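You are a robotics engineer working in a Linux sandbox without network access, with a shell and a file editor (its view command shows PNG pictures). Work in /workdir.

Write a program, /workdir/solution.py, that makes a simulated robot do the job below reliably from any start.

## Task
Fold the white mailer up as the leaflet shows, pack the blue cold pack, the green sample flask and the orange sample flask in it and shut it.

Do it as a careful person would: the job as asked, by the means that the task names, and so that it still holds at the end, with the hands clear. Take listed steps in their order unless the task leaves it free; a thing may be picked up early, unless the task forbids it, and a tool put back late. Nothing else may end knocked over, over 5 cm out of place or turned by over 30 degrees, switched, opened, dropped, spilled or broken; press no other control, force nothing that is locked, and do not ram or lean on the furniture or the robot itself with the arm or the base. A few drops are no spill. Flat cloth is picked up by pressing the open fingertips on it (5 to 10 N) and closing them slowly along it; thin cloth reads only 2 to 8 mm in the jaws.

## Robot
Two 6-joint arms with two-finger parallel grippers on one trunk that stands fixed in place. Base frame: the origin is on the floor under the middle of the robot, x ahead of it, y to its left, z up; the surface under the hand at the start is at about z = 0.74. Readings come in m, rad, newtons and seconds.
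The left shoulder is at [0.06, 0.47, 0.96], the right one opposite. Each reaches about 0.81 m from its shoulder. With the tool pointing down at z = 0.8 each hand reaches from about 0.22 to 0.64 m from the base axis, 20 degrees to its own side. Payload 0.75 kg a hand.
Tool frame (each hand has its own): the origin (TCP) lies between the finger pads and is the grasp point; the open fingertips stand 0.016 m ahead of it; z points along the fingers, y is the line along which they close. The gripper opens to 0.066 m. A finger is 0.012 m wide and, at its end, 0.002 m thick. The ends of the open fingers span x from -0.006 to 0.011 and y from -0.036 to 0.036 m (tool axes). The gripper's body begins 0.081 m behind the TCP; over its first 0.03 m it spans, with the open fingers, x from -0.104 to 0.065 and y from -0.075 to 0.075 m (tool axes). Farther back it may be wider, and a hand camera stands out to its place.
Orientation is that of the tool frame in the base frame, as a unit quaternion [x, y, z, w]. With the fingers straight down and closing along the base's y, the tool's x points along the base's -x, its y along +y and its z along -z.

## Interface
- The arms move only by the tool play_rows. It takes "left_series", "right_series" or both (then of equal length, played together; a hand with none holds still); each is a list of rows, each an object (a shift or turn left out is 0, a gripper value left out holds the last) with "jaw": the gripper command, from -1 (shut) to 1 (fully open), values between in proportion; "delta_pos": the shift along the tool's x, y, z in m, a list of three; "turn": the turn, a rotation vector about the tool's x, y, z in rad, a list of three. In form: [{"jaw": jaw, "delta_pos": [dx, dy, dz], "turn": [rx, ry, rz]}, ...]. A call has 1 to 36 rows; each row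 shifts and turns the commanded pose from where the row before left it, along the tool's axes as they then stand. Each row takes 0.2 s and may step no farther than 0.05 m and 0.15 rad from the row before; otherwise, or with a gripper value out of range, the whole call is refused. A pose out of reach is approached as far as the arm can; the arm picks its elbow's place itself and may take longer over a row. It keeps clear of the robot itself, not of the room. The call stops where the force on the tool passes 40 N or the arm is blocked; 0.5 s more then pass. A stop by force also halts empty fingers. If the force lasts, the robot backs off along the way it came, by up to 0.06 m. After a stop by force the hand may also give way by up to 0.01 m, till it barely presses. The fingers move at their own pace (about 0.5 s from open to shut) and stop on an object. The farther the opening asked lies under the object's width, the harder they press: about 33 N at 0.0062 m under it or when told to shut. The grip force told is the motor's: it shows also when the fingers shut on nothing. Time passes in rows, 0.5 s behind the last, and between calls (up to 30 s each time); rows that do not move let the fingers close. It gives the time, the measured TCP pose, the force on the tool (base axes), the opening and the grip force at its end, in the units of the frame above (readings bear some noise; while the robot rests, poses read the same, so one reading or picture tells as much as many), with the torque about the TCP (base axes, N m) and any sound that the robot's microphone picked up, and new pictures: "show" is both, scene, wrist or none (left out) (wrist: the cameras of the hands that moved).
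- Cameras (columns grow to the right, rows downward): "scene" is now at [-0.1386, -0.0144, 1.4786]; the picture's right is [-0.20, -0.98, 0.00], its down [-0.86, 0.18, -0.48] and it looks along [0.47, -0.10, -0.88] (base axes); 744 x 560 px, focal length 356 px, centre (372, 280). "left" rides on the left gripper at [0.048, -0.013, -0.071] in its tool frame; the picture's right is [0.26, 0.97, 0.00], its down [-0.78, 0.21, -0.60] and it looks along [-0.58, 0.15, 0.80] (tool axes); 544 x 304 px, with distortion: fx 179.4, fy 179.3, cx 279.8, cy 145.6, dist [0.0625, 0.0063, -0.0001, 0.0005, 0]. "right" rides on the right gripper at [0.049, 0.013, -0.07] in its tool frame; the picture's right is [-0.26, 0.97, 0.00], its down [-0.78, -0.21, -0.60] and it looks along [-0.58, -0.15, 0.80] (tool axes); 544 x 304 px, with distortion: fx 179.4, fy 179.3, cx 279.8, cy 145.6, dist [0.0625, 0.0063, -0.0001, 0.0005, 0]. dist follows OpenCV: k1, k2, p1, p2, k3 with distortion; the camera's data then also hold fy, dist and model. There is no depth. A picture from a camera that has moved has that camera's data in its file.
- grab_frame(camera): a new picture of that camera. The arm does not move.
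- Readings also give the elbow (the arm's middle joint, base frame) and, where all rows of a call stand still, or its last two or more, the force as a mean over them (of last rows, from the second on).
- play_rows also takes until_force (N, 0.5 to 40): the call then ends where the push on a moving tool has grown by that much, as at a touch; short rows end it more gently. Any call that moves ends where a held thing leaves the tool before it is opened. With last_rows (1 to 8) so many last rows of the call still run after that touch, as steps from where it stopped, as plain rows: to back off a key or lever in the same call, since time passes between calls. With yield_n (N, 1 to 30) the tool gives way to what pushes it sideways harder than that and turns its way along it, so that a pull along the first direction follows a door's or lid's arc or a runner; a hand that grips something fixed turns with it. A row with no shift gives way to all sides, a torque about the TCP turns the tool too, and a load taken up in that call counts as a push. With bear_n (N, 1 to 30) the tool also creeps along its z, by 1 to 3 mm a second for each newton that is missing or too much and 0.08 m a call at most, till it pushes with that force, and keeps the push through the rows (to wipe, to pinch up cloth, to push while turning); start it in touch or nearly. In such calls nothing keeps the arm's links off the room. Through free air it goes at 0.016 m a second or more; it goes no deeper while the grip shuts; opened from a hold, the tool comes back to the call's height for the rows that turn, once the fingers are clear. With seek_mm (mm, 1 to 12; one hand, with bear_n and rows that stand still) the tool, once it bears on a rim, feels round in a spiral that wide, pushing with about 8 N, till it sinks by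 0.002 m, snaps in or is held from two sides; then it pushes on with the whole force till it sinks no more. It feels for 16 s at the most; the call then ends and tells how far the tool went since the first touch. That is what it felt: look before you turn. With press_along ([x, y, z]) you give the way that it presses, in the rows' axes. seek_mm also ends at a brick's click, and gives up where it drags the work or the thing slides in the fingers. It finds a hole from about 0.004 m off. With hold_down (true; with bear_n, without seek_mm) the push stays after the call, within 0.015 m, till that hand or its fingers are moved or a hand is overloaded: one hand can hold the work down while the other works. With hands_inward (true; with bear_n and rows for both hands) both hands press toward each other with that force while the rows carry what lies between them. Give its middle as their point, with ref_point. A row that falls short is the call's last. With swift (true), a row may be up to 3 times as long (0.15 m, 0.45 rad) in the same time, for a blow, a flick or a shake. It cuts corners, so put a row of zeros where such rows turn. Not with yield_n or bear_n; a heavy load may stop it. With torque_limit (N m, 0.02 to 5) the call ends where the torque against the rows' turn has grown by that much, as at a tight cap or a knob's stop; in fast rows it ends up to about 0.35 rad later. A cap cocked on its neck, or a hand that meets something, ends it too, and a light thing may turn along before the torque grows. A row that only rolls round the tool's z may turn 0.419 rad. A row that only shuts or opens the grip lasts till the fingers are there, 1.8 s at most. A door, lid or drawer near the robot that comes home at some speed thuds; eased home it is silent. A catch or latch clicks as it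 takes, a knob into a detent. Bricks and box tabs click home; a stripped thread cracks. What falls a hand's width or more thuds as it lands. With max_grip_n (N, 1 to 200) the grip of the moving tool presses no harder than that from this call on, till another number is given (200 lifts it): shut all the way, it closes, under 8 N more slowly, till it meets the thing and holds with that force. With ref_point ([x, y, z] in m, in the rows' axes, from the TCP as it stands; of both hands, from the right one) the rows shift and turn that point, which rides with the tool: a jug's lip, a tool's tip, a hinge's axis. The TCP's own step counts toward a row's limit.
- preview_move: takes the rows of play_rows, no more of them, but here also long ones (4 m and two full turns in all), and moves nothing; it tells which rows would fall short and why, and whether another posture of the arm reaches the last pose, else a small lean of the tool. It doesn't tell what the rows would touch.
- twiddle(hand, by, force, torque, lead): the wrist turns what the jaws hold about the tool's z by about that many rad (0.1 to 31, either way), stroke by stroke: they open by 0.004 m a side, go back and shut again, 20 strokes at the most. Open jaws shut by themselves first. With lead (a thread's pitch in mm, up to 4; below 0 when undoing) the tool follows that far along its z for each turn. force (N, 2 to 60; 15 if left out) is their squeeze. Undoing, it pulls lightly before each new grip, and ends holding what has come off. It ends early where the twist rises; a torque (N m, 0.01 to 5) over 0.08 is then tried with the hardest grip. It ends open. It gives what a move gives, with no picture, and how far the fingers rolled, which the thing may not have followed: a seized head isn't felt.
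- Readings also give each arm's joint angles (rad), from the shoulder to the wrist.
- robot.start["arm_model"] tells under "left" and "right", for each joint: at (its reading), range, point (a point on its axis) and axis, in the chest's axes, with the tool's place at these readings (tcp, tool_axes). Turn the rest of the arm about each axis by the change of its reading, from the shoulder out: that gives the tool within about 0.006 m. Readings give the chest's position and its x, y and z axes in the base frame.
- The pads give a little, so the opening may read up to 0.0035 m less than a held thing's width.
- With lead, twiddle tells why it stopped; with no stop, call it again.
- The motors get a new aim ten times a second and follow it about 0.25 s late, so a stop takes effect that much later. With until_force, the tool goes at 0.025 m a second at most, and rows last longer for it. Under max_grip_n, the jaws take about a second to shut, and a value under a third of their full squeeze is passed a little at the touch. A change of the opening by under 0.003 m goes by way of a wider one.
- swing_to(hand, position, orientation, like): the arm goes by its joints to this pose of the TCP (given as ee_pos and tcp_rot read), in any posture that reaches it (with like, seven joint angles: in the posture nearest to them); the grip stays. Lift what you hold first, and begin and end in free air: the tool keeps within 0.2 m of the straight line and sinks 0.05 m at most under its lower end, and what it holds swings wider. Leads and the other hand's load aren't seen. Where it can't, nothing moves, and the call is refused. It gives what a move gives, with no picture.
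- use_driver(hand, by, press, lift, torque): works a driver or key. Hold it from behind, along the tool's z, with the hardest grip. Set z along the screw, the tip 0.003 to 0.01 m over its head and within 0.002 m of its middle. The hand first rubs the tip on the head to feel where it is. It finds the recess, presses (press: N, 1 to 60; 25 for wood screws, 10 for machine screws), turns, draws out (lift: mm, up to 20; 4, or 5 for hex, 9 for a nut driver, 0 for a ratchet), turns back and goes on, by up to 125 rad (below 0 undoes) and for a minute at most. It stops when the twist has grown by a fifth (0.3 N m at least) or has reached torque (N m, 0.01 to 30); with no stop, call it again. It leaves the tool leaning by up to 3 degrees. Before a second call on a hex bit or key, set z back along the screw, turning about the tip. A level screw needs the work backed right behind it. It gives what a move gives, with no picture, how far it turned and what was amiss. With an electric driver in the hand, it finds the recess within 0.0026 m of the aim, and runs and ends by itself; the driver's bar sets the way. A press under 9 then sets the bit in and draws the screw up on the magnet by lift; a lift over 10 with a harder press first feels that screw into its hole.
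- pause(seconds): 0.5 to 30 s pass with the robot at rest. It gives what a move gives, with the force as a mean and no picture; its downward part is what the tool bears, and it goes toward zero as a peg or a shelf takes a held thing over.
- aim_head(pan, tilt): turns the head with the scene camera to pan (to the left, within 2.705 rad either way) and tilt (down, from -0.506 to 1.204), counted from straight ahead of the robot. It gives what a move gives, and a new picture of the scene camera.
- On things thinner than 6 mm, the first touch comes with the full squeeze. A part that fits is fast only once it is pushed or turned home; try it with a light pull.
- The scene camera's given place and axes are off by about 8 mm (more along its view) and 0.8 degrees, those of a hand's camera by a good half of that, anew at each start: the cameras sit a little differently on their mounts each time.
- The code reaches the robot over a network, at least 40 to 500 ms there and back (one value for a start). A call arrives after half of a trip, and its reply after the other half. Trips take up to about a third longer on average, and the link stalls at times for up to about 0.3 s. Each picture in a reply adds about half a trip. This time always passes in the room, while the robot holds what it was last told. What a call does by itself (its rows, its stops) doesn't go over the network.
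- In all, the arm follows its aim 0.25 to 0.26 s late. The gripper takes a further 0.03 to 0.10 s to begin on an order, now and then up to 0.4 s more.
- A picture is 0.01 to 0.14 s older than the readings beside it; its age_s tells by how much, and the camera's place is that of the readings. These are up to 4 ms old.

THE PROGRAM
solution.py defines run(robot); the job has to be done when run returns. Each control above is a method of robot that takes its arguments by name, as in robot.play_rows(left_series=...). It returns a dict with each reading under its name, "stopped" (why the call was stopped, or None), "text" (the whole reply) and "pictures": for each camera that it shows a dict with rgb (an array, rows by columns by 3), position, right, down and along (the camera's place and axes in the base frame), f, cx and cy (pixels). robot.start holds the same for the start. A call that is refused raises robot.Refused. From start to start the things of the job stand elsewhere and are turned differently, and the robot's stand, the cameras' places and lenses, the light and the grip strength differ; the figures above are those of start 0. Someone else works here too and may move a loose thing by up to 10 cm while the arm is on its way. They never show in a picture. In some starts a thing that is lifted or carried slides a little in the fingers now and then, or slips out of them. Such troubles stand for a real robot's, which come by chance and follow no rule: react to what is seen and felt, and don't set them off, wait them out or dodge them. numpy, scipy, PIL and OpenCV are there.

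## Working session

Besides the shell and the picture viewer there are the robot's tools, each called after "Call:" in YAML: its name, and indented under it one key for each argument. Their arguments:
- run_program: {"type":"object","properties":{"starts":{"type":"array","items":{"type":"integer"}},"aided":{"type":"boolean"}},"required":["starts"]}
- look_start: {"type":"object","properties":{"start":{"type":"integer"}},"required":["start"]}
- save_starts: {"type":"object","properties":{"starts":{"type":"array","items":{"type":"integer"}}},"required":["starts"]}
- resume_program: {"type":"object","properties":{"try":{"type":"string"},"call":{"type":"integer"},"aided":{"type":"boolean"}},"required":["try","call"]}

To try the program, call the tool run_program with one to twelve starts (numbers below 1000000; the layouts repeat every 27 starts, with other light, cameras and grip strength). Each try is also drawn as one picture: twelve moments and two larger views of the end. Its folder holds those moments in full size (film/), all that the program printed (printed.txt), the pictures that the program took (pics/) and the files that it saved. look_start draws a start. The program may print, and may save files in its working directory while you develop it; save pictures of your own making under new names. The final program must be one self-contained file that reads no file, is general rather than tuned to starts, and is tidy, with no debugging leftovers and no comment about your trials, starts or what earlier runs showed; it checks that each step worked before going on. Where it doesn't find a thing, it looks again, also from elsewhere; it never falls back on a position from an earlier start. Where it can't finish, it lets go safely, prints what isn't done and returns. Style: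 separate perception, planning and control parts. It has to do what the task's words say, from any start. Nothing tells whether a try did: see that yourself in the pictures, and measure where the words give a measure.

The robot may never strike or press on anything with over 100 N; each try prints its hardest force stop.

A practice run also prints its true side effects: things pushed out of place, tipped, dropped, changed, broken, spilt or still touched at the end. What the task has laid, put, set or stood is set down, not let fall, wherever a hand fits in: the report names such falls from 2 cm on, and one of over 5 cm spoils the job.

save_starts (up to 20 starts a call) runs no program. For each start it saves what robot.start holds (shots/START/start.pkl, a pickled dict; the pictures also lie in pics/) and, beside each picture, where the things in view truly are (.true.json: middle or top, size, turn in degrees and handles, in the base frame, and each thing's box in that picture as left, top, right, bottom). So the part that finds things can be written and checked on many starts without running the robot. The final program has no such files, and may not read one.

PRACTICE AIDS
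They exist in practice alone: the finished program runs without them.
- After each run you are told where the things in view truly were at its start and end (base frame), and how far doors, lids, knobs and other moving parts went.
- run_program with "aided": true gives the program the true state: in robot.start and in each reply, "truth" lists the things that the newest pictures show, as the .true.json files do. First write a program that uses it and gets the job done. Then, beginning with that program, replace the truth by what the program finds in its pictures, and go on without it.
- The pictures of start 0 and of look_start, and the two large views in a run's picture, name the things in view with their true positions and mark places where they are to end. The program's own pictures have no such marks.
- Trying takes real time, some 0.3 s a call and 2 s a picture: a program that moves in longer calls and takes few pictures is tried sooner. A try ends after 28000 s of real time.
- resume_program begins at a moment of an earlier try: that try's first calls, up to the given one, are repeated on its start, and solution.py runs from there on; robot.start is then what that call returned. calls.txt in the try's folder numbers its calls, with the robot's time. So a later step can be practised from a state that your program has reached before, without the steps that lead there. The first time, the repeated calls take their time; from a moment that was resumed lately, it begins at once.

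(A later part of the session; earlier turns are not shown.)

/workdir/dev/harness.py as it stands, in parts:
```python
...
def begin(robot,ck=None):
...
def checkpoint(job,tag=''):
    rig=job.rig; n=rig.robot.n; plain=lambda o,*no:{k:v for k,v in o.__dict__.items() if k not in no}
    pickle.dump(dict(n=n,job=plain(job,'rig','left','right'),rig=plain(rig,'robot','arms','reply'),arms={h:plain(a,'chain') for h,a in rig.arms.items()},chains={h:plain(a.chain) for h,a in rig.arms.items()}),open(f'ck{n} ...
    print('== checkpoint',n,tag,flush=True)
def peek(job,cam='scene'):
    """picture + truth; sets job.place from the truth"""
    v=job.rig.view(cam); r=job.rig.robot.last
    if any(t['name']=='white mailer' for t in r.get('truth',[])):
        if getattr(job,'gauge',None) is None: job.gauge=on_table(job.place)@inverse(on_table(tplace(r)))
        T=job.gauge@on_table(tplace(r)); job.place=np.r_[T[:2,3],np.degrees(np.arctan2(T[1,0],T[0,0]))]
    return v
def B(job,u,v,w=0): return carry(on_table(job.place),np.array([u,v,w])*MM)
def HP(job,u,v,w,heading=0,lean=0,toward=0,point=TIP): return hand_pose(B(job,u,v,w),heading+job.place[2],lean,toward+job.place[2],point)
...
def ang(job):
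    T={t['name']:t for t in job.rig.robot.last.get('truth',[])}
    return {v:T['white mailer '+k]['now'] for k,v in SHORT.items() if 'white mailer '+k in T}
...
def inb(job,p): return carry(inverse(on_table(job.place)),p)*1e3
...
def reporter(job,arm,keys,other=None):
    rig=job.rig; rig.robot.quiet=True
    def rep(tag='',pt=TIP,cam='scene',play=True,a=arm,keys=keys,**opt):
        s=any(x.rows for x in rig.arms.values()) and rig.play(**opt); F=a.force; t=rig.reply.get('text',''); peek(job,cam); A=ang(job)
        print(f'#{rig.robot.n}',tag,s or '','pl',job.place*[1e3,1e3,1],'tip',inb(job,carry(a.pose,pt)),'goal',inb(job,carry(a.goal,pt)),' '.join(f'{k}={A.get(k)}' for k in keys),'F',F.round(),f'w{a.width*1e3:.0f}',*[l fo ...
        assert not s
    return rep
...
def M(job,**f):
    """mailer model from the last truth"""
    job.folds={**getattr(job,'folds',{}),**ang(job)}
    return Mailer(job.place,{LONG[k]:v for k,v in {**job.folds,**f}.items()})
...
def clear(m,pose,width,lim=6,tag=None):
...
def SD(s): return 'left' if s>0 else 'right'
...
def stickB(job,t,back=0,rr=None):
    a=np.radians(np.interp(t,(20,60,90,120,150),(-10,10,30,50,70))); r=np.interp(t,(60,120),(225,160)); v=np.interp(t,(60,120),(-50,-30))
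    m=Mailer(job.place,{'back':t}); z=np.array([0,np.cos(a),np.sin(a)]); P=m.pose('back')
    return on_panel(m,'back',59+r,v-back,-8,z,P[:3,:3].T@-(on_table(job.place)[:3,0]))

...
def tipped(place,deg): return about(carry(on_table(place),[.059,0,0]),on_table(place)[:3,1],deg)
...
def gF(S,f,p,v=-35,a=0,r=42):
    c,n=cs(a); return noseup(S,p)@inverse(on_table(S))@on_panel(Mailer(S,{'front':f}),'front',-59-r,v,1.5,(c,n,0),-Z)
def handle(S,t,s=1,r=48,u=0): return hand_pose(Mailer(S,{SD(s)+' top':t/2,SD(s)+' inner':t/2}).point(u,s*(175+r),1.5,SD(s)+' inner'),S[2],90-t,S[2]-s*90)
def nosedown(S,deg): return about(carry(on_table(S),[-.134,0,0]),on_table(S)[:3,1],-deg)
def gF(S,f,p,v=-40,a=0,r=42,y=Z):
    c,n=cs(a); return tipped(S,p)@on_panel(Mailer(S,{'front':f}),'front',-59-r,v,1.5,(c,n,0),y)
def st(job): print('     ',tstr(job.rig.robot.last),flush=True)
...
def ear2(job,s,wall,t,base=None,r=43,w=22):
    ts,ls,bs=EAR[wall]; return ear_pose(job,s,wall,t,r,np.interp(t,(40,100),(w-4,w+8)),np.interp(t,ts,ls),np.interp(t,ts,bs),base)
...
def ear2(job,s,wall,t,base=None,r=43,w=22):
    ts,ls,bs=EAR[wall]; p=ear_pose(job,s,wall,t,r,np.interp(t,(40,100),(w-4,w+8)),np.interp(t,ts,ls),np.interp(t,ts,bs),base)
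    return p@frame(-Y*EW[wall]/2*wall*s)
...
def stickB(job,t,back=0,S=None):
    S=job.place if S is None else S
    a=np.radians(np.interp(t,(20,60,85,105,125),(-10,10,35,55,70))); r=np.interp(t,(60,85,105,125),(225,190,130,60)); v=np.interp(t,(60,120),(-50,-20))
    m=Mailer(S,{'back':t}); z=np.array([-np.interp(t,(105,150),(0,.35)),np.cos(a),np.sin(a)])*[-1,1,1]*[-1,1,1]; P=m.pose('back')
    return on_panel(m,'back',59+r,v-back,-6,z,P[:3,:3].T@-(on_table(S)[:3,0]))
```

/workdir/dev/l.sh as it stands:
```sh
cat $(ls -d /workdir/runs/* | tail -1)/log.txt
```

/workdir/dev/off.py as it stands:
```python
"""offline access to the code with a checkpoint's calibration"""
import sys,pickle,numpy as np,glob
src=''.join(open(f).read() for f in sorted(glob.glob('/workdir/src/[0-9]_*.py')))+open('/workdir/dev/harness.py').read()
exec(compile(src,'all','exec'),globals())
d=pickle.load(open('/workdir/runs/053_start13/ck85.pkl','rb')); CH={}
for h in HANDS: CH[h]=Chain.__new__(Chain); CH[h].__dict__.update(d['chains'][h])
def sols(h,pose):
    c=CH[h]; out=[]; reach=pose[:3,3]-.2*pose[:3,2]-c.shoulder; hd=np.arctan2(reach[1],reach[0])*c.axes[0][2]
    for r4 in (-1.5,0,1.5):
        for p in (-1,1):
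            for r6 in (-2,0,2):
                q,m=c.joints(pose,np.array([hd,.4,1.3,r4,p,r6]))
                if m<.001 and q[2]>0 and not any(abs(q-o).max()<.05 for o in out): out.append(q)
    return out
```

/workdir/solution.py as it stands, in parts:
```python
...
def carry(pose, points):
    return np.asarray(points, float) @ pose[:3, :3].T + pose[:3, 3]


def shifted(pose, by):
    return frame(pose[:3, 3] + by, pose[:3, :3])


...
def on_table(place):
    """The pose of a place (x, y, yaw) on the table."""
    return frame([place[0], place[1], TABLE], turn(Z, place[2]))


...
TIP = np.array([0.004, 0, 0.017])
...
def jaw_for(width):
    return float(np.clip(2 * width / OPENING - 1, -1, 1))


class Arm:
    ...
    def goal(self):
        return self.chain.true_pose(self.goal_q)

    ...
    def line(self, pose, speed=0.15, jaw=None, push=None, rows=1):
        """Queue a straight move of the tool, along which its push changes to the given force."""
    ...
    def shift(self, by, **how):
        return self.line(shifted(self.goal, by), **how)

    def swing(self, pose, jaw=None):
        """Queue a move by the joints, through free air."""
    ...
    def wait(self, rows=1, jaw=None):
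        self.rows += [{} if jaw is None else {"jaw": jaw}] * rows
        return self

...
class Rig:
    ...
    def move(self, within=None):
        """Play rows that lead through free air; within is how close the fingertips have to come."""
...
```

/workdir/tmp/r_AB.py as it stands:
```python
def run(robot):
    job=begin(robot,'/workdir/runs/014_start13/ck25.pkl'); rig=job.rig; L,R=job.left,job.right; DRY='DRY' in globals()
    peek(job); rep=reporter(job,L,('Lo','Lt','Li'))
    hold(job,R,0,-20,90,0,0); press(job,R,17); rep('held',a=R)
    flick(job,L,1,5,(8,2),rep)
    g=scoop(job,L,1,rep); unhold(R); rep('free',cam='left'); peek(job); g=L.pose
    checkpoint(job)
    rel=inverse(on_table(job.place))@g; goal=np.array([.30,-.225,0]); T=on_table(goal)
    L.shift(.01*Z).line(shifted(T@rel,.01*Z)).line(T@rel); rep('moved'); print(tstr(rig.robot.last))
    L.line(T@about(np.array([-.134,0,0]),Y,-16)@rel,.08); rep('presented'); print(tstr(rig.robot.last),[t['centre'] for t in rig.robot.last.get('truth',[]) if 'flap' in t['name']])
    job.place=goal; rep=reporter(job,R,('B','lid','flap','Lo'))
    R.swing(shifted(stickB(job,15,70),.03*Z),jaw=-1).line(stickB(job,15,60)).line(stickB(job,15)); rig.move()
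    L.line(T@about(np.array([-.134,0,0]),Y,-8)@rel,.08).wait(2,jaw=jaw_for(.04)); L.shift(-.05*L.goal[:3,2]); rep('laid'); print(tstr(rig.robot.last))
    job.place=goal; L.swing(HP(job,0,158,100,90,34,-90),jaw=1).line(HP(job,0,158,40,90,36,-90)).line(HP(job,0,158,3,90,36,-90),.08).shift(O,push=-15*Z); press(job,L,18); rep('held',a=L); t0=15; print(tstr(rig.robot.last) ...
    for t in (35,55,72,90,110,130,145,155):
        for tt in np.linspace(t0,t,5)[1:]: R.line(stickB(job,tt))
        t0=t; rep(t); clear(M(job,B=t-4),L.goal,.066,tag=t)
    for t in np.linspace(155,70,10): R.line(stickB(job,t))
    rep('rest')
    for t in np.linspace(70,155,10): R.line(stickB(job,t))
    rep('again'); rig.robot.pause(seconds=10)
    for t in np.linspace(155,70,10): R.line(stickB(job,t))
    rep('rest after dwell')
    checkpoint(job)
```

```bash
cd /workdir; mkdir -p tmp/hist; cat > dev/mk.sh <<'E'
cat > tmp/last_r.py
cat src/[0-9]_*.py dev/harness.py dev/steps.py tmp/last_r.py > solution.py
n=$(ls -d runs/* | tail -1 | sed 's/runs.//;s/_.*//'); cat dev/steps.py tmp/last_r.py > tmp/hist/after_$n.py
[ "$1" = n ] || python3 dev/dry.py
E
sed -i "s#+open('/workdir/dev/harness.py').read()#+open('/workdir/dev/harness.py').read()+open('/workdir/dev/steps.py').read()#" dev/off.py
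cat > dev/steps.py <<'E'

S1=np.array([.305,-.215,0]); S2=np.array([.345,-.18,0]); HT=50
def wB(job,R):
    p=inb(job,R.tip); return 180-np.degrees(np.arctan2(p[2]-1.5,59-p[0]))+np.degrees(5/np.hypot(p[2],59-p[0]))
def do_back(job):
    rig=job.rig; L,R=job.left,job.right; DRY='DRY' in globals()
    rep=reporter(job,L,('Lo','Lt','Li','B','lid'))
    L.line(handle(job.place,HT)).line(shifted(handle(S1,HT),.004*Z)); rep('moved')
    L.line(nosedown(S1,16)@handle(S1,HT),.08); rep('presented'); st(job)
    R.swing(shifted(stickB(job,15,70,S1),.03*Z),jaw=-1).line(stickB(job,15,60,S1)).line(stickB(job,15,0,S1)); rig.move()
    L.line(handle(S1,HT),.08,push=-5*Z); rep('laid'); st(job)
    rep=reporter(job,R,('Li','B','lid','LBe','RBe')); t0=15
    S=lambda t: S1+(S2-S1)*np.interp(t,(70,125),(0,1))
    for t in (45,70,100,125,145):
        for tt in np.linspace(t0,t,7)[1:]:
            R.line(stickB(job,tt,0,S(tt))); L.line(handle(S(tt),HT)); even(L,R)
        t0=t; rep(t); clear(M(job),R.pose,0,3,tag=t)
    for i in range(14):
        R.shift(O,push=R.push-Z*np.clip(.85*(27-R.force[2]),-12,14),rows=2).wait(3); rep(f'press {R.push[2]:.0f}'); print('     est',wB(job,R))
        if wB(job,R)>160: break
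    R.shift(O,push=O,rows=2)
    for tt in np.linspace(145,125,3)[1:]: R.line(stickB(job,tt,0,S2))
    R.line(HP(job,40,-40,80,-40,30,150)).line(HP(job,100,-60,80,-40,40,150)); rep('rest'); st(job)
def even(*arms):
    n=max(len(a.rows) for a in arms)
    for a in arms: a.wait(n-len(a.rows))
def do_front(job,a=20):
    rig=job.rig; L,R=job.left,job.right; rep=reporter(job,R,('Li','F','B','lid')); S=S2
    pl=job.place; job.place=S
    R.line(HP(job,100,-230,150,-20)).line(HP(job,60,-230,200,-20)).swing(HP(job,-80,-170,200,90,20,0),jaw=1)
    L.line(handle(S,HT),push=O).line(tipped(S,25)@handle(S,HT),.08)
    g=gF(S,30,25,-58,a,y=-Z); low=TIP+Y*.033; p=inb(job,carry(g,low)); print(p)
    at=lambda u,w: shifted(g,B(job,u,p[1]-.36*(w-p[2])*a/20,w)-carry(g,low))
    R.line(at(-135,130)); rep('nose up'); st(job); job.place=S
    R.line(at(-125,68)).line(at(-100,62)).line(g); rep('in'); clear(M(job),R.pose,.066,3,tag='in')
    R.wait(1,jaw=0).wait(1,jaw=-1); rep('shut')
    f0,p0=30,25
    for f,p in ((45,18),(65,10),(92,0)):
        for k in (.25,.5,.75,1):
            pp=p0+k*(p-p0); R.line(gF(S,f0+k*(f-f0),pp,-58,a,y=-Z)); L.line(tipped(S,pp)@handle(S,HT)); even(L,R)
        f0,p0=f,p; rep(f)
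    L.wait(1,jaw=jaw_for(.03)).shift(-.045*L.goal[:3,2]); rep('let go'); st(job)
def do_ear(job,a,s,wall,top=143,t0=-45):
    key=SD(s)[0].upper()+'FB'[wall>0]+'e'; rep=reporter(job,a,(key,'F','B','lid')); pl=job.place.copy(); f=lambda t,**k: ear2(job,s,wall,t,pl,**k)
    out=on_table(pl)[:3,1]*s
    a.line(shifted(f(t0),.04*Z+.06*out),jaw=-1).line(f(t0)); rep('start')
    for t in (20,100,top):
        for tt in np.linspace(t0,t,7)[1:]: a.line(f(tt),.08)
        t0=t; rep(t); clear(M(job),a.pose,0,3,tag=t)
    a.line(f(110)).line(f(70,r=50)).shift(.05*Z+.06*out); rep('rest'); st(job)
E
cat > tmp/r.py <<'E'
def run(robot):
    job=begin(robot,'/workdir/runs/053_start13/ck53.pkl'); rig=job.rig; L,R=job.left,job.right; DRY='DRY' in globals()
    peek(job); do_back(job); checkpoint(job)
    if DRY: job.place=S2
    do_front(job); checkpoint(job)
    if DRY: job.place=S2
    do_ear(job,L,1,-1); do_ear(job,L,1,1,t0=-55); checkpoint(job)
E
sh dev/mk.sh < tmp/r.py; grep -v '^#' tmp/dry/log.txt | tail -20
```

```text
dry ok, sim s 85
     est 99.08967446925884
     est 99.08967446925884
     est 99.08967446925884
     est 99.08967446925884
      
== checkpoint 101 
[-98.4 -58.   66.7]
      
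   clear in 
      
== checkpoint 115 
   clear 20 
   clear 100 
   clear 143 
      
   clear 20 
   clear 100 
   clear 143 
      
== checkpoint 135 
```

Call:
resume_program:
  try: "053_start13"
  call: 53
  aided: true

```text
start 13: the program ran to its end; ended at 170 s after 62 calls; force stops 0; side effects: none; picture: runs/062_start13/film.png
truly, at the start (base frame, m): white mailer middle [0.295, -0.243, 0.741], turned -92.0 degrees; blue cold pack middle [0.355, 0.093, 0.748], turned 11.0 degrees; white mailer inside top [0.299, -0.243, 0.743], turned -92.0 degrees; green sample flask middle [0.508, -0.024, 0.749], turned -65.0 degrees; orange sample flask middle [0.545, -0.453, 0.749], turned -124.0 degrees; white mailer right back ear middle [0.386, -0.362, 0.741], turned to 0.0 degrees (shut 90.0, open 0.0); white mailer right lid wing middle [0.482, -0.359, 0.741], turned to 0.0 degrees (shut 90.0, open 0.0); white mailer left inner wall middle [0.303, -0.031, 0.741], turned to 0.0 degrees (shut 90.0, open 0.0); white mailer left wall top middle [0.301, -0.071, 0.741], turned to 0.0 degrees (shut 90.0, open 0.0); white mailer left outer wall middle [0.3, -0.112, 0.741], turned to -0.0 degrees (shut 90.0, open 0.0); white mailer right wall top middle [0.289, -0.414, 0.741], turned to 0.0 degrees (shut 90.0, open 0.0); white mailer right outer wall middle [0.291, -0.374, 0.741], turned to -0.0 degrees (shut 90.0, open 0.0); white mailer right inner wall middle [0.288, -0.455, 0.741], turned to 0.0 degrees (shut 90.0, open 0.0); white mailer back wall middle [0.392, -0.246, 0.741], turned to -0.0 degrees (shut 90.0, open 0.0); white mailer lid middle [0.487, -0.249, 0.741], turned to -0.0 degrees (shut 90.0, open 0.0); white mailer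 left front ear middle [0.204, -0.123, 0.741], turned to -0.0 degrees (shut 90.0, open 0.0)
truly, at the end (base frame, m): white mailer middle [0.321, -0.312, 0.742], turned -73.0 degrees; blue cold pack middle [0.355, 0.093, 0.748], turned 11.0 degrees; white mailer inside top [0.325, -0.311, 0.743], turned -73.0 degrees; green sample flask middle [0.508, -0.022, 0.749], turned -64.0 degrees; orange sample flask middle [0.54, -0.389, 0.749], turned -124.0 degrees; white mailer left outer wall middle [0.282, -0.187, 0.742], turned to -0.0 degrees (shut 90.0, open 0.0); white mailer left back ear middle [0.364, -0.177, 0.77], turned to -0.3 degrees (shut 90.0, open 0.0); white mailer left front ear middle [0.195, -0.23, 0.742], turned to 0.8 degrees (shut 90.0, open 0.0); white mailer left wall top middle [0.27, -0.148, 0.742], turned to 0.8 degrees (shut 90.0, open 0.0); white mailer back wall middle [0.4, -0.288, 0.771], turned to 52.0 degrees (shut 90.0, open 0.0); white mailer front wall middle [0.229, -0.341, 0.742], turned to -0.3 degrees (shut 90.0, open 0.0); white mailer left inner wall middle [0.258, -0.113, 0.756], turned to 21.3 degrees (shut 90.0, open 0.0); white mailer left lid wing middle [0.422, -0.165, 0.845], turned to -0.0 degrees (shut 90.0, open 0.0); white mailer lid middle [0.456, -0.27, 0.845], turned to -0.3 degrees (shut 90.0, open 0.0); white mailer right outer wall middle [0.36, -0.437, 0.742], turned to 0.0 degrees (shut 90.0, open 0.0); white mailer right back ear middle [0.434, -0.399, 0.77], turned to 0.0 degrees (shut 90.0, open 0.0)
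truly, parts that move: white mailer right back ear turns from 90 (shut) to 0 (open) degrees: 0 at the start, 0 to 0 on the way, 0 at the end; white mailer right lid wing turns from 90 (shut) to 0 (open) degrees: 0 at the start, -0.2 to 1.7 on the way, 1.3 at the end; white mailer left inner wall turns from 90 (shut) to 0 (open) degrees: 0 at the start, 0 to 42.5 on the way, 21.3 at the end; white mailer left wall top turns from 90 (shut) to 0 (open) degrees: 0 at the start, 0 to 14.2 on the way, 0.8 at the end; white mailer left outer wall turns from 90 (shut) to 0 (open) degrees: -0 at the start, -0 to 9.3 on the way, -0 at the end; white mailer right wall top turns from 90 (shut) to 0 (open) degrees: 0 at the start, 0 to 0.1 on the way, -0 at the end; white mailer right outer wall turns from 90 (shut) to 0 (open) degrees: -0 at the start, -0.4 to 1.3 on the way, 0 at the end; white mailer right inner wall turns from 90 (shut) to 0 (open) degrees: 0 at the start, 0 to 0 on the way, 0 at the end
```

```bash
cd /workdir; sh dev/l.sh | cut -c1-220
```

```text
#54 t0 grab scene base [0.294, -0.242, 0.741] yaw -2 tilt 0 | Lo=6 Lt=14 Li=19 
#56 moved  pl [ 305.4 -213.5    0.3] tip [ -1.2 200.6  47.5] goal [  0.7 203.7  45.2] Lo=8.2 Lt=13.5 Li=26.9 B=-0.5 lid=None F [ 5. -9. -5.] w2
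#58 presented  pl [ 305.  -211.3    1. ] tip [-13.9 201.1  79. ] goal [-12.9 201.8  76.6] Lo=8.9 Lt=12.9 Li=26.9 B=-1.4 lid=None F [ 4. -7. -5.] w2
      base [0.299, -0.213, 0.774] yaw 1 tilt 16 | F=4 B=-1 Lo=9 Lt=13 Li=27
#61 laid  pl [ 306.5 -205.3    0.1] tip [ -0.8 201.1  37.6] goal [ -1.2 195.5  41.2] Lo=6.2 Lt=13.9 Li=37.1 B=8.1 lid=5.6 F [-4.  7.  4.] w2
      base [0.301, -0.207, 0.756] yaw 0 tilt 7 | B=8 LFe=5 LBe=2 Lo=6 Lt=14 Li=37 lid=6 Rw=1 flap=1
#63 45  pl [ 297.6 -206.8   -2.4] tip [234.4 -48.4 147.3] goal [233.1 -48.6 155.3] Li=38.9 B=27.4 lid=11.5 LBe=1.4 RBe=0.0 F [11.  1. -7.] w0
   clear 45 f-/flap -1
#65 70  pl [ 298.5 -207.3   -1.8] tip [149.2 -50.1 193.4] goal [146.2 -48.2 197.2] Li=39.1 B=56.9 lid=9.8 LBe=-1.4 RBe=0.0 F [ 8. -1. -5.] w0
   clear 70 f+/flap -1; f-/flap -1
#67 100  pl [ 300.4 -192.5   -3.9] tip [ 72.4 -30.1 143.2] goal [ 69.7 -28.7 145.6] Li=39.6 B=81.8 lid=7.0 LBe=-1.4 RBe=0.0 F [-7. -3.  4.] w0
   clear 100 f+/lid -1; f-/lid -0
#69 125  pl [ 307.9 -177.4   -6.4] tip [ 70.8 -17.7  49.8] goal [ 70.  -14.9  55. ] Li=41.0 B=80.3 lid=4.4 LBe=-1.4 RBe=0.0 F [ 1. -0. -5.] w0
   clear 125 f+/back -1; f-/back 1; rail/lid -1
#71 145  pl [ 308.8 -176.6   -6.4] tip [ 54.2 -20.9  38.1] goal [ 52.6 -17.6  42.1] Li=41.0 B=106.8 lid=5.8 LBe=-1.4 RBe=0.0 F [ 8.  3. -3.] w0
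   clear 145 f+/back 2; rail/lid -1; rail/right wing 2
#73 press -14  pl [ 309.3 -176.4   -6.1] tip [ 57.7 -35.1  30.5] goal [ 52.  -18.1  42.1] Li=41.0 B=108.0 lid=5.5 LBe=-1.4 RBe=0.0 F [ 2. -1.  4.] w0
     est 102.03448461790347
#75 press -28  pl [ 309.8 -176.2   -6.3] tip [ 58.3 -52.   15.6] goal [ 51.6 -18.3  42.1] Li=40.9 B=111.2 lid=5.3 LBe=-1.4 RBe=0.0 F [3. 0. 4.] w0
     est 111.0869080759348
#77 press -42  pl [ 310.1 -175.9   -6.4] tip [ 61.2 -67.5   4.1] goal [ 51.4 -18.5  42.1] Li=40.8 B=114.0 lid=4.9 LBe=-1.4 RBe=0.0 F [3. 0. 4.] w0
     est 112.18346486556459
#79 press -56  pl [ 309.8 -175.6   -6.4] tip [ 62.9 -74.2  -0.2] goal [ 51.7 -18.7  42.1] Li=40.6 B=115.8 lid=4.7 LBe=-1.4 RBe=0.0 F [ 4.  5. 15.] w0
     est 410.0393730367987
#81 rest  pl [ 312.6 -171.9   -7.3] tip [ 98.7 -65.7  76.7] goal [ 98.6 -62.5  80. ] Li=42.5 B=72.7 lid=0.9 LBe=-1.3 RBe=0.0 F [-8. -2.  3.] w0
      base [0.307, -0.174, 0.743] yaw -7 tilt 1 | B=73 LFe=1 LBe=-1 Lt=7 Li=42 lid=1 Rw=1 flap=0
== checkpoint 81 
[-98.4 -58.   66.7]
#83 nose up  pl [ 333.7 -177.4   -4.5] tip [-89.3 -93.2 145.6] goal [-89.8 -90.7 148.9] Li=37.0 F=0.8 B=None lid=None F [2. 0. 4.] w66
      base [0.326, -0.179, 0.771] yaw -5 tilt 29 | F=1 LFe=1 LBe=1 Lo=2 Lt=8 Li=37 Ro=1
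#85 in  pl [ 341.2 -175.5   -3.8] tip [-61.5 -68.3  85.3] goal [-63.3 -66.9  85.6] Li=36.7 F=-3.9 B=None lid=None F [-3.  0. -5.] w66
   clear in rail/PLATE 15
#87 shut  pl [ 346.2 -176.3   -2.1] tip [-68.6 -66.2  85.3] goal [-70.4 -64.3  85.6] Li=37.3 F=-1.2 B=None lid=None F [-2.  1. -5.] w0
#89 45  pl [ 345.3 -177.6   -1.2] tip [-70.4 -64.4  72.1] goal [-70.8 -61.9  75.3] Li=38.0 F=-1.2 B=None lid=None F [-5. -4.  2.] w0
#91 65  pl [ 343.  -177.6   -1.2] tip [-68.1 -62.7  64.7] goal [-64.6 -61.8  62.5] Li=38.0 F=-1.2 B=None lid=None F [-6. -3.  2.] w0 right hand out of reach, approached as far as the arm can: row 3 (row 3: the arm can't 
#93 92  pl [ 340.7 -178.    -0.8] tip [-47.4 -66.4  48.5] goal [-52.3 -60.7  43.5] Li=37.8 F=-1.2 B=50.6 lid=None F [-6. -3.  3.] w0
#95 let go  pl [ 342.1 -184.2    1. ] tip [-51.2 -58.2  48.5] goal [-55.6 -52.8  43.5] Li=21.8 F=-1.1 B=49.0 lid=None F [-5. -2.  2.] w0
      base [0.337, -0.186, 0.764] yaw 1 tilt 23 | F=-1 B=49 LFe=1 Lo=1 Lt=1 Li=22 Ro=1
== checkpoint 95 
#97 start  pl [ 354.8 -205.8    5.6] tip [-93.6 147.5  33.8] goal [-93.7 146.7  27. ] LFe=0.9 F=-1.1 B=49.1 lid=None F [-4.  9.  3.] w0
#99 20  pl [ 352.  -206.2    5.9] tip [-44.9 159.3  33. ] goal [-45.1 158.7  27. ] LFe=0.8 F=-0.5 B=50.7 lid=None F [-6.  9.  2.] w0
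   clear 20 
#101 100  pl [ 352.  -206.2    5.9] tip [-15.6 112.8  30.7] goal [-15.8 111.4  27. ] LFe=0.8 F=-0.5 B=50.7 lid=None F [-6. 10.  4.] w0
   clear 100 
#103 143  pl [ 352.  -206.2    5.9] tip [-31.1  84.4  31.3] goal [-31.6  83.8  27. ] LFe=0.8 F=-0.5 B=50.7 lid=None F [-7. 12.  4.] w0
   clear 143 
#105 rest  pl [ 352.  -206.2    5.9] tip [ -4.4 194.5  80.1] goal [ -6.6 195.2  77. ] LFe=0.8 F=-0.5 B=50.7 lid=None F [ 6. -9. -3.] w0
      base [0.346, -0.208, 0.742] yaw 6 tilt 0 | F=-0 B=51 LFe=1 LBe=1 Lt=1 Li=22
#107 start  pl [ 344.6 -219.4    8. ] tip [109.6 119.6  27.8] goal [110.3 119.   27. ] LBe=-1.6 F=-0.5 B=49.9 lid=-0.3 F [-9. 11.  3.] w0
#109 20  pl [ 331.6 -230.5   15.7] tip [ 97.  140.1  25.6] goal [ 96.9 139.7  27. ] LBe=1.2 F=-0.5 B=50.5 lid=-0.3 F [ 9. -8. -7.] w0
   clear 20 f+/left back ear 3; f-/left back ear -0
#111 100  pl [ 322.3 -284.1   21. ] tip [ 94.9 144.4  29.8] goal [ 93.5 142.4  27. ] LBe=1.0 F=-0.3 B=51.9 lid=-0.3 F [-6. 10.  4.] w0
   clear 100 f+/left back ear 2; f-/left back ear -0
#113 143  pl [ 326.7 -310.3   17.7] tip [ 97.9 144.2  28.4] goal [ 96. 143.  27.] LBe=-0.4 F=-0.3 B=52.0 lid=-0.3 F [-5. 13.  4.] w0
   clear 143 f+/left back ear 2; f-/left back ear -0
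#115 rest  pl [ 326.7 -310.5   17.5] tip [106.3 255.9  79.8] goal [103.4 257.3  77. ] LBe=-0.3 F=-0.3 B=52.0 lid=-0.3 F [ 4. -8. -8.] w0
      base [0.321, -0.312, 0.742] yaw 17 tilt 0 | B=52 LFe=1 Lt=1 Li=21
== checkpoint 115 
```

```bash
cd /workdir; python3 - <<'E'
s=open('dev/steps.py').read()
a=s.index("    S=lambda t: S1+"); b=s.index("def even")
s=s[:a]+'''    for t in (45,70,100,125,145):
        for tt in np.linspace(t0,t,7)[1:]: R.line(stickB(job,tt,0,S1 if DRY else job.place))
        t0=t; rep(t); clear(M(job),R.pose,0,3,tag=t)
    for i in range(1 if DRY else 14):
        R.shift(O,push=R.push-Z*np.clip(.85*(27-R.force[2]),-12,14),rows=2).wait(3); rep(f'press {R.push[2]:.0f}'); print('     est',wB(job,R))
        if wB(job,R)>160: break
    R.shift(O,push=O,rows=2)
    for tt in np.linspace(145,125,3)[1:]: R.line(stickB(job,tt,0))
    R.line(HP(job,40,-40,80,-40,30,150)).line(HP(job,100,-60,80,-40,40,150)); rep('rest'); st(job)
'''+s[b:]
s=s.replace("R.line(HP(job,100,-230,150,-20)).line(HP(job,60,-230,200,-20))","R.line(HP(job,100,-230,150,-20)); rig.move(); R.line(HP(job,60,-230,200,-20))")
s=s.replace("pl=job.place; job.place=S\n","job.place=S\n").replace("push=O).line(tipped(S,25)","push=O,speed=.08).line(tipped(S,25)")
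open('dev/steps.py','w').write(s)
E
cat > tmp/r.py <<'E'
def run(robot):
    job=begin(robot,'/workdir/runs/053_start13/ck53.pkl'); rig=job.rig; L,R=job.left,job.right; DRY='DRY' in globals()
    peek(job); do_back(job); checkpoint(job)
    if DRY: job.place=S2
    else: assert ang(job).get('B',90)>75
    do_front(job); checkpoint(job)
    if DRY: job.place=S2
    else: assert R.width>.001
    do_ear(job,L,1,-1); do_ear(job,L,1,1,t0=-55); checkpoint(job)
E
sh dev/mk.sh < tmp/r.py
```

```text
dry ok, sim s 64
```

Call:
resume_program:
  try: "053_start13"
  call: 53
  aided: true

```text
start 13: the program crashed; ended at 179 s after 73 calls; force stops 0; side effects: sample box front is still touched; picture: runs/063_start13/film.png
truly, at the start (base frame, m): white mailer middle [0.295, -0.243, 0.741], turned -92.0 degrees; blue cold pack middle [0.355, 0.093, 0.748], turned 11.0 degrees; white mailer inside top [0.299, -0.243, 0.743], turned -92.0 degrees; green sample flask middle [0.508, -0.024, 0.749], turned -65.0 degrees; orange sample flask middle [0.545, -0.453, 0.749], turned -124.0 degrees; white mailer right back ear middle [0.386, -0.362, 0.741], turned to 0.0 degrees (shut 90.0, open 0.0); white mailer right lid wing middle [0.482, -0.359, 0.741], turned to 0.0 degrees (shut 90.0, open 0.0); white mailer left inner wall middle [0.303, -0.031, 0.741], turned to 0.0 degrees (shut 90.0, open 0.0); white mailer left wall top middle [0.301, -0.071, 0.741], turned to 0.0 degrees (shut 90.0, open 0.0); white mailer left outer wall middle [0.3, -0.112, 0.741], turned to -0.0 degrees (shut 90.0, open 0.0); white mailer right wall top middle [0.289, -0.414, 0.741], turned to 0.0 degrees (shut 90.0, open 0.0); white mailer right outer wall middle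 [0.291, -0.374, 0.741], turned to -0.0 degrees (shut 90.0, open 0.0); white mailer right inner wall middle [0.288, -0.455, 0.741], turned to 0.0 degrees (shut 90.0, open 0.0); white mailer back wall middle [0.392, -0.246, 0.741], turned to -0.0 degrees (shut 90.0, open 0.0); white mailer lid middle [0.487, -0.249, 0.741], turned to -0.0 degrees (shut 90.0, open 0.0); white mailer left front ear middle [0.204, -0.123, 0.741], turned to -0.0 degrees (shut 90.0, open 0.0)
truly, at the end (base frame, m): white mailer middle [0.353, -0.195, 0.766], turned -97.0 degrees; blue cold pack middle [0.355, 0.093, 0.748], turned 11.0 degrees; white mailer inside top [0.357, -0.195, 0.767], turned -97.0 degrees; green sample flask middle [0.515, -0.022, 0.749], turned -61.0 degrees; orange sample flask middle [0.54, -0.388, 0.749], turned -125.0 degrees; white mailer right front ear middle [0.269, -0.295, 0.818], turned to 1.3 degrees (shut 90.0, open 0.0); white mailer front wall middle [0.281, -0.181, 0.802], turned to 66.0 degrees (shut 90.0, open 0.0); white mailer left inner wall middle [0.378, 0.013, 0.753], turned to 20.3 degrees (shut 90.0, open 0.0); white mailer left front ear middle [0.295, -0.067, 0.784], turned to 0.4 degrees (shut 90.0, open 0.0); white mailer left wall top middle [0.373, -0.025, 0.744], turned to 1.6 degrees (shut 90.0, open 0.0); white mailer right outer wall middle [0.338, -0.323, 0.785], turned to -0.6 degrees (shut 90.0, open 0.0); white mailer left outer wall middle [0.368, -0.066, 0.748], turned to 2.2 degrees (shut 90.0, open 0.0); white mailer left lid wing middle [0.447, -0.077, 0.877], turned to 0.0 degrees (shut 90.0, open 0.0); white mailer right wall top middle [0.334, -0.364, 0.791], turned to 0.0 degrees (shut 90.0, open 0.0); white mailer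 left back ear middle [0.44, -0.085, 0.781], turned to -20.4 degrees (shut 90.0, open 0.0); white mailer back wall middle [0.418, -0.197, 0.801], turned to 82.8 degrees (shut 90.0, open 0.0)
truly, parts that move: white mailer right back ear turns from 90 (shut) to 0 (open) degrees: 0 at the start, -44 to 0 on the way, -16.9 at the end; white mailer right lid wing turns from 90 (shut) to 0 (open) degrees: 0 at the start, -0.2 to 0.7 on the way, 0.6 at the end; white mailer left inner wall turns from 90 (shut) to 0 (open) degrees: 0 at the start, 0 to 39.3 on the way, 20.3 at the end; white mailer left wall top turns from 90 (shut) to 0 (open) degrees: 0 at the start, 0 to 14.2 on the way, 1.6 at the end; white mailer left outer wall turns from 90 (shut) to 0 (open) degrees: -0 at the start, -0.1 to 9.3 on the way, 2.2 at the end; white mailer right wall top turns from 90 (shut) to 0 (open) degrees: 0 at the start, 0 to 0 on the way, 0 at the end; white mailer right outer wall turns from 90 (shut) to 0 (open) degrees: -0 at the start, -1.2 to 0.1 on the way, -0.6 at the end; white mailer right inner wall turns from 90 (shut) to 0 (open) degrees: 0 at the start, 0 to 0 on the way, 0 at the end
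Traceback (most recent call last):
  File "solution.py", line 1015, in run
    do_ear(job,L,1,-1); do_ear(job,L,1,1,t0=-55); checkpoint(job)
                        ~~~~~~^^^^^^^^^^^^^^^^^^
  File "solution.py", line 1002, in do_ear
    a.line(shifted(f(t0),.04*Z+.06*out),jaw=-1).line(f(t0)); rep('start')
    ~~~~~~~~~~~~~~~~~~~~~~~~~~~~~~~~~~~~~~~~~~~~~~~~^^^^^^^
  File "solution.py", line 557, in line
    raise Trouble(f"the {self.hand} hand cannot reach {pose[:3, 3].round(3)}")
<run_path>.Trouble: the left hand cannot reach [ 0.5 -0.1  0.8]
```

```bash
cd /workdir; sh dev/l.sh | cut -c1-220
```

```text
#54 t0 grab scene base [0.294, -0.242, 0.741] yaw -2 tilt 0 | Lo=6 Lt=14 Li=19 
#56 moved  pl [ 304.8 -212.9    0.4] tip [ -0.3 200.5  47.3] goal [  1.8 203.1  45.2] Lo=8.0 Lt=13.5 Li=27.1 B=-0.5 lid=None F [ 5. -8. -5.] w2
#58 presented  pl [ 303.6 -211.3    0.8] tip [-13.6 201.1  79.3] goal [-12.2 201.7  76.6] Lo=9.0 Lt=13.0 Li=26.9 B=-1.6 lid=None F [ 4. -6. -7.] w2
      base [0.298, -0.213, 0.774] yaw 1 tilt 16 | F=3 B=-2 Lo=9 Lt=13 Li=27
#61 laid  pl [ 305.6 -205.1   -0.4] tip [ -2.  200.8  37.3] goal [ -1.8 195.3  41.2] Lo=6.0 Lt=13.9 Li=37.4 B=7.9 lid=5.8 F [-4.  6.  4.] w2
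      base [0.3, -0.207, 0.756] yaw 0 tilt 7 | B=8 LFe=5 LBe=2 Lo=6 Lt=14 Li=37 lid=6 Rw=1 flap=1
#63 45  pl [ 298.6 -206.1   -2.2] tip [235.2 -46.  147.8] goal [231.9 -41.4 155.3] Li=38.4 B=27.6 lid=12.0 LBe=1.4 RBe=0.0 F [11. -1. -7.] w0
   clear 45 f+/flap 3; f-/flap -1
#65 70  pl [ 298.5 -206.3   -1.8] tip [141.4 -47.6 194.3] goal [138.  -45.9 197.2] Li=38.9 B=59.7 lid=9.8 LBe=-1.7 RBe=0.0 F [10. -1. -5.] w0
   clear 70 f+/lid 2; f+/flap -1; f-/flap -1
#67 100  pl [ 298.5 -206.9   -1.9] tip [ 43.3 -29.3 143.9] goal [ 41.3 -29.3 145.6] Li=38.8 B=93.4 lid=7.0 LBe=-1.4 RBe=0.0 F [-6. -2.  4.] w0
   clear 100 f+/lid -1; f-/lid -1
#69 125  pl [ 297.6 -207.1   -1.8] tip [ 34.  -21.7  54. ] goal [ 31.6 -19.9  55. ] Li=38.9 B=117.7 lid=1.2 LBe=-1.4 RBe=0.0 F [ 8.  2. -1.] w0
   clear 125 f+/back -1; f-/back -0
#71 145  pl [ 296.4 -207.1   -2.1] tip [ 21.  -22.1  42.4] goal [ 15.5 -19.8  42.1] Li=38.9 B=135.4 lid=1.2 LBe=-1.5 RBe=-1.0 F [ 8. -0.  0.] w0
   clear 145 f+/back -1; f-/back -0
#73 press -14  pl [ 295.6 -207.7   -2.4] tip [ 22.4 -27.2  37.1] goal [ 16.3 -19.1  42.1] Li=38.7 B=137.7 lid=1.4 LBe=-4.2 RBe=-4.2 F [5. 3. 6.] w0
     est 141.29184607414834
#75 press -28  pl [ 294.6 -208.1   -2.4] tip [ 26.5 -36.5  30.1] goal [ 17.3 -18.7  42.1] Li=38.5 B=140.5 lid=1.7 LBe=-8.4 RBe=-8.4 F [ 7.  6. 11.] w0
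     est 145.08218937648692
#77 press -42  pl [ 294.6 -208.4   -2.4] tip [ 31.8 -45.5  23.7] goal [ 17.3 -18.4  42.1] Li=38.3 B=142.8 lid=1.7 LBe=-13.4 RBe=-13.4 F [ 9.  8. 17.] w0
     est 148.76612379968645
#79 press -51  pl [ 293.8 -208.9   -2.6] tip [ 35.1 -50.6  20.2] goal [ 18.1 -17.8  42.1] Li=38.2 B=143.9 lid=1.6 LBe=-16.6 RBe=-16.6 F [ 9.  8. 20.] w0
     est 151.11949971012018
#81 press -57  pl [ 293.8 -209.3   -2.7] tip [ 35.  -51.3  18.8] goal [ 18.1 -17.3  42.1] Li=38.1 B=145.6 lid=1.6 LBe=-20.5 RBe=-20.5 F [ 6. 10. 25.] w0
     est 153.58763299349613
#83 press -58  pl [ 293.6 -209.4   -2.4] tip [ 34.3 -51.7  18.3] goal [ 18.3 -17.3  42.1] Li=37.9 B=146.9 lid=1.6 LBe=-24.2 RBe=-24.2 F [ 2.  8. 27.] w0
     est 155.07850506855536
#85 press -58  pl [ 293.6 -209.7   -2.4] tip [ 33.8 -51.7  17.9] goal [ 18.2 -17.1  42.1] Li=37.9 B=147.7 lid=1.6 LBe=-27.0 RBe=-27.0 F [ 2.  9. 26.] w0
     est 156.18054127897878
#87 press -59  pl [ 293.6 -209.9   -2.3] tip [ 33.7 -51.7  17.5] goal [ 18.2 -16.8  42.1] Li=37.9 B=148.4 lid=1.6 LBe=-28.1 RBe=-28.1 F [ 3. 10. 27.] w0
     est 156.95117144074445
#89 press -59  pl [ 293.6 -209.9   -2.3] tip [ 33.6 -51.9  17.3] goal [ 18.2 -16.8  42.1] Li=37.9 B=148.8 lid=1.6 LBe=-29.6 RBe=-29.6 F [ 4.  9. 26.] w0
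     est 157.42858297794194
#91 press -60  pl [ 293.3 -210.3   -2.7] tip [ 33.7 -51.5  16.9] goal [ 18.5 -16.3  42.1] Li=37.8 B=149.5 lid=1.6 LBe=-32.6 RBe=-32.6 F [ 5. 13. 26.] w0
     est 158.0355760007519
#93 press -61  pl [ 293.3 -210.3   -2.7] tip [ 33.5 -51.7  16.6] goal [ 18.5 -16.3  42.1] Li=37.8 B=150.3 lid=1.4 LBe=-35.8 RBe=-35.8 F [ 6. 12. 26.] w0
     est 158.75322940820547
#95 press -62  pl [ 293.3 -210.3   -2.7] tip [ 33.2 -51.9  16.5] goal [ 18.5 -16.3  42.1] Li=37.6 B=150.9 lid=0.4 LBe=-38.6 RBe=-38.6 F [ 2. 10. 26.] w0
     est 159.1117389827567
#97 press -63  pl [ 293.3 -210.9   -2.6] tip [ 32.9 -51.8  16.3] goal [ 18.5 -15.8  42.1] Li=37.5 B=151.5 lid=-0.6 LBe=-41.1 RBe=-41.1 F [ 1. 11. 27.] w0
     est 159.6832844103707
#99 press -63  pl [ 293.3 -211.3   -2.7] tip [ 32.8 -51.3  15.7] goal [ 18.5 -15.3  42.1] Li=37.4 B=152.3 lid=-1.9 LBe=-44.0 RBe=-44.0 F [ 1. 10. 27.] w0
     est 160.86895261023741
#101 rest  pl [ 285.9 -209.4   -4.6] tip [108.3 -59.3  76.9] goal [109.5 -58.1  80. ] Li=39.3 B=90.5 lid=0.1 LBe=-21.9 RBe=-21.9 F [-9. -2.  2.] w0
      base [0.28, -0.211, 0.742] yaw -4 tilt 1 | B=90 LFe=1 LBe=-22 RBe=-22 Lt=10 Li=39 Rw=1
== checkpoint 101 
[-98.4 -58.   66.7]
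#104 nose up  pl [ 343.  -177.6   -2.4] tip [-101.1  -91.6  146. ] goal [-102.4  -87.5  148.9] Li=35.9 F=0.9 B=None lid=None F [1. 1. 4.] w66
      base [0.336, -0.179, 0.772] yaw -3 tilt 27 | F=1 LFe=1 LBe=-18 Lo=3 Lt=9 Li=36
#106 in  pl [ 343.3 -177.4   -2.1] tip [-67.  -66.   84.5] goal [-67.5 -63.   85.6] Li=36.2 F=1.6 B=86.5 lid=None F [-3.  0. -6.] w66
   clear in rail/PLATE 14
#108 shut  pl [ 347.5 -176.6   -1.2] tip [-70.9 -64.8  86.6] goal [-72.6 -63.   85.6] Li=36.8 F=22.6 B=83.1 lid=None F [-2.  1. -0.] w2
#110 45  pl [ 345.1 -176.2   -1.3] tip [-69.7 -64.3  74.8] goal [-70.5 -63.4  75.3] Li=37.0 F=38.4 B=83.1 lid=None F [-4. -4.  1.] w2
#112 65  pl [ 343.3 -176.8   -0.5] tip [-68.9 -64.6  65.2] goal [-65.6 -61.7  62.5] Li=37.5 F=50.2 B=83.2 lid=None F [-5. -4.  3.] w2 right hand out of reach, approached as far as the arm can: row 3 (row 3: the arm can't
#114 92  pl [ 344.3 -177.    -0.3] tip [-68.5 -64.3  64.9] goal [-56.5 -61.2  43.5] Li=38.3 F=53.8 B=83.1 lid=None F [-4. -4.  1.] w2 right hand out of reach, approached as far as the arm can: row 1 (row 1: the arm can't
#116 let go  pl [ 346.5 -175.8   -1.2] tip [-67.3 -64.9  66.4] goal [-57.7 -63.4  43.5] Li=19.6 F=50.9 B=83.4 lid=None F [-3. -1.  1.] w2
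      base [0.341, -0.178, 0.76] yaw -1 tilt 18 | F=51 B=83 LBe=-13 RBe=-16 Li=20 Ro=-1
== checkpoint 116 
#118 start  pl [ 359.7 -196.    -6.5] tip [-112.9  139.7   46.8] goal [-118.8  126.3   27. ] LFe=-38.9 F=55.1 B=83.3 lid=None F [-7. 20.  3.] w0
#120 20  pl [ 363.7 -200.6   -8.8] tip [-90.1 148.9  43.9] goal [-86.8 146.3  27. ] LFe=-1.9 F=57.0 B=83.4 lid=None F [-10.  15.   6.] w0
   clear 20 f+/left front ear 0; f-/left front ear -0
#122 100  pl [ 369.6 -235.2  -24.9] tip [-85.4 147.6  30.3] goal [-95.6 117.9  27. ] LFe=-5.0 F=72.8 B=83.4 lid=None F [-11.  28.   5.] w0
   clear 100 
#124 143  pl [ 368.2 -247.2  -29.5] tip [-83.5 146.5  27. ] goal [-107.5   89.4   27. ] LFe=-5.4 F=77.0 B=83.5 lid=None F [-6. 31.  4.] w0
   clear 143 
#126 rest  pl [ 358.9 -193.    -6.5] tip [-29.9 187.   85.5] goal [-43.9 185.4  77. ] LFe=0.4 F=66.0 B=82.8 lid=None F [ 8. -9. -4.] w0
      base [0.353, -0.195, 0.766] yaw -7 tilt 9 | F=66 B=83 LBe=-20 RBe=-17 Lo=2 Lt=2 Li=20 Ro=-1
```

```bash
cd /workdir; grep -a "out of reach" runs/063_start13/log.txt | cut -c150-900; tail -5 runs/063_start13/calls.txt | cut -c1-300; ls runs/063_start13/film
```

```text
of reach, approached as far as the arm can: row 3 (row 3: the arm can't take that pose from this posture; short by 0.004 m and 0.07 rad)
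of reach, approached as far as the arm can: row 1 (row 1: the arm can't take that pose from this posture; short by 0.004 m and 0.07 rad)
122 173.6 s grab_frame
123 175.8 s play_rows
124 176.1 s grab_frame
125 178.2 s play_rows
126 178.4 s grab_frame
00_84s.png
01_88s.png
02_97s.png
03_108s.png
04_115s.png
05_123s.png
06_129s.png
07_138s.png
08_155s.png
09_162s.png
10_171s.png
11_179s.png
```

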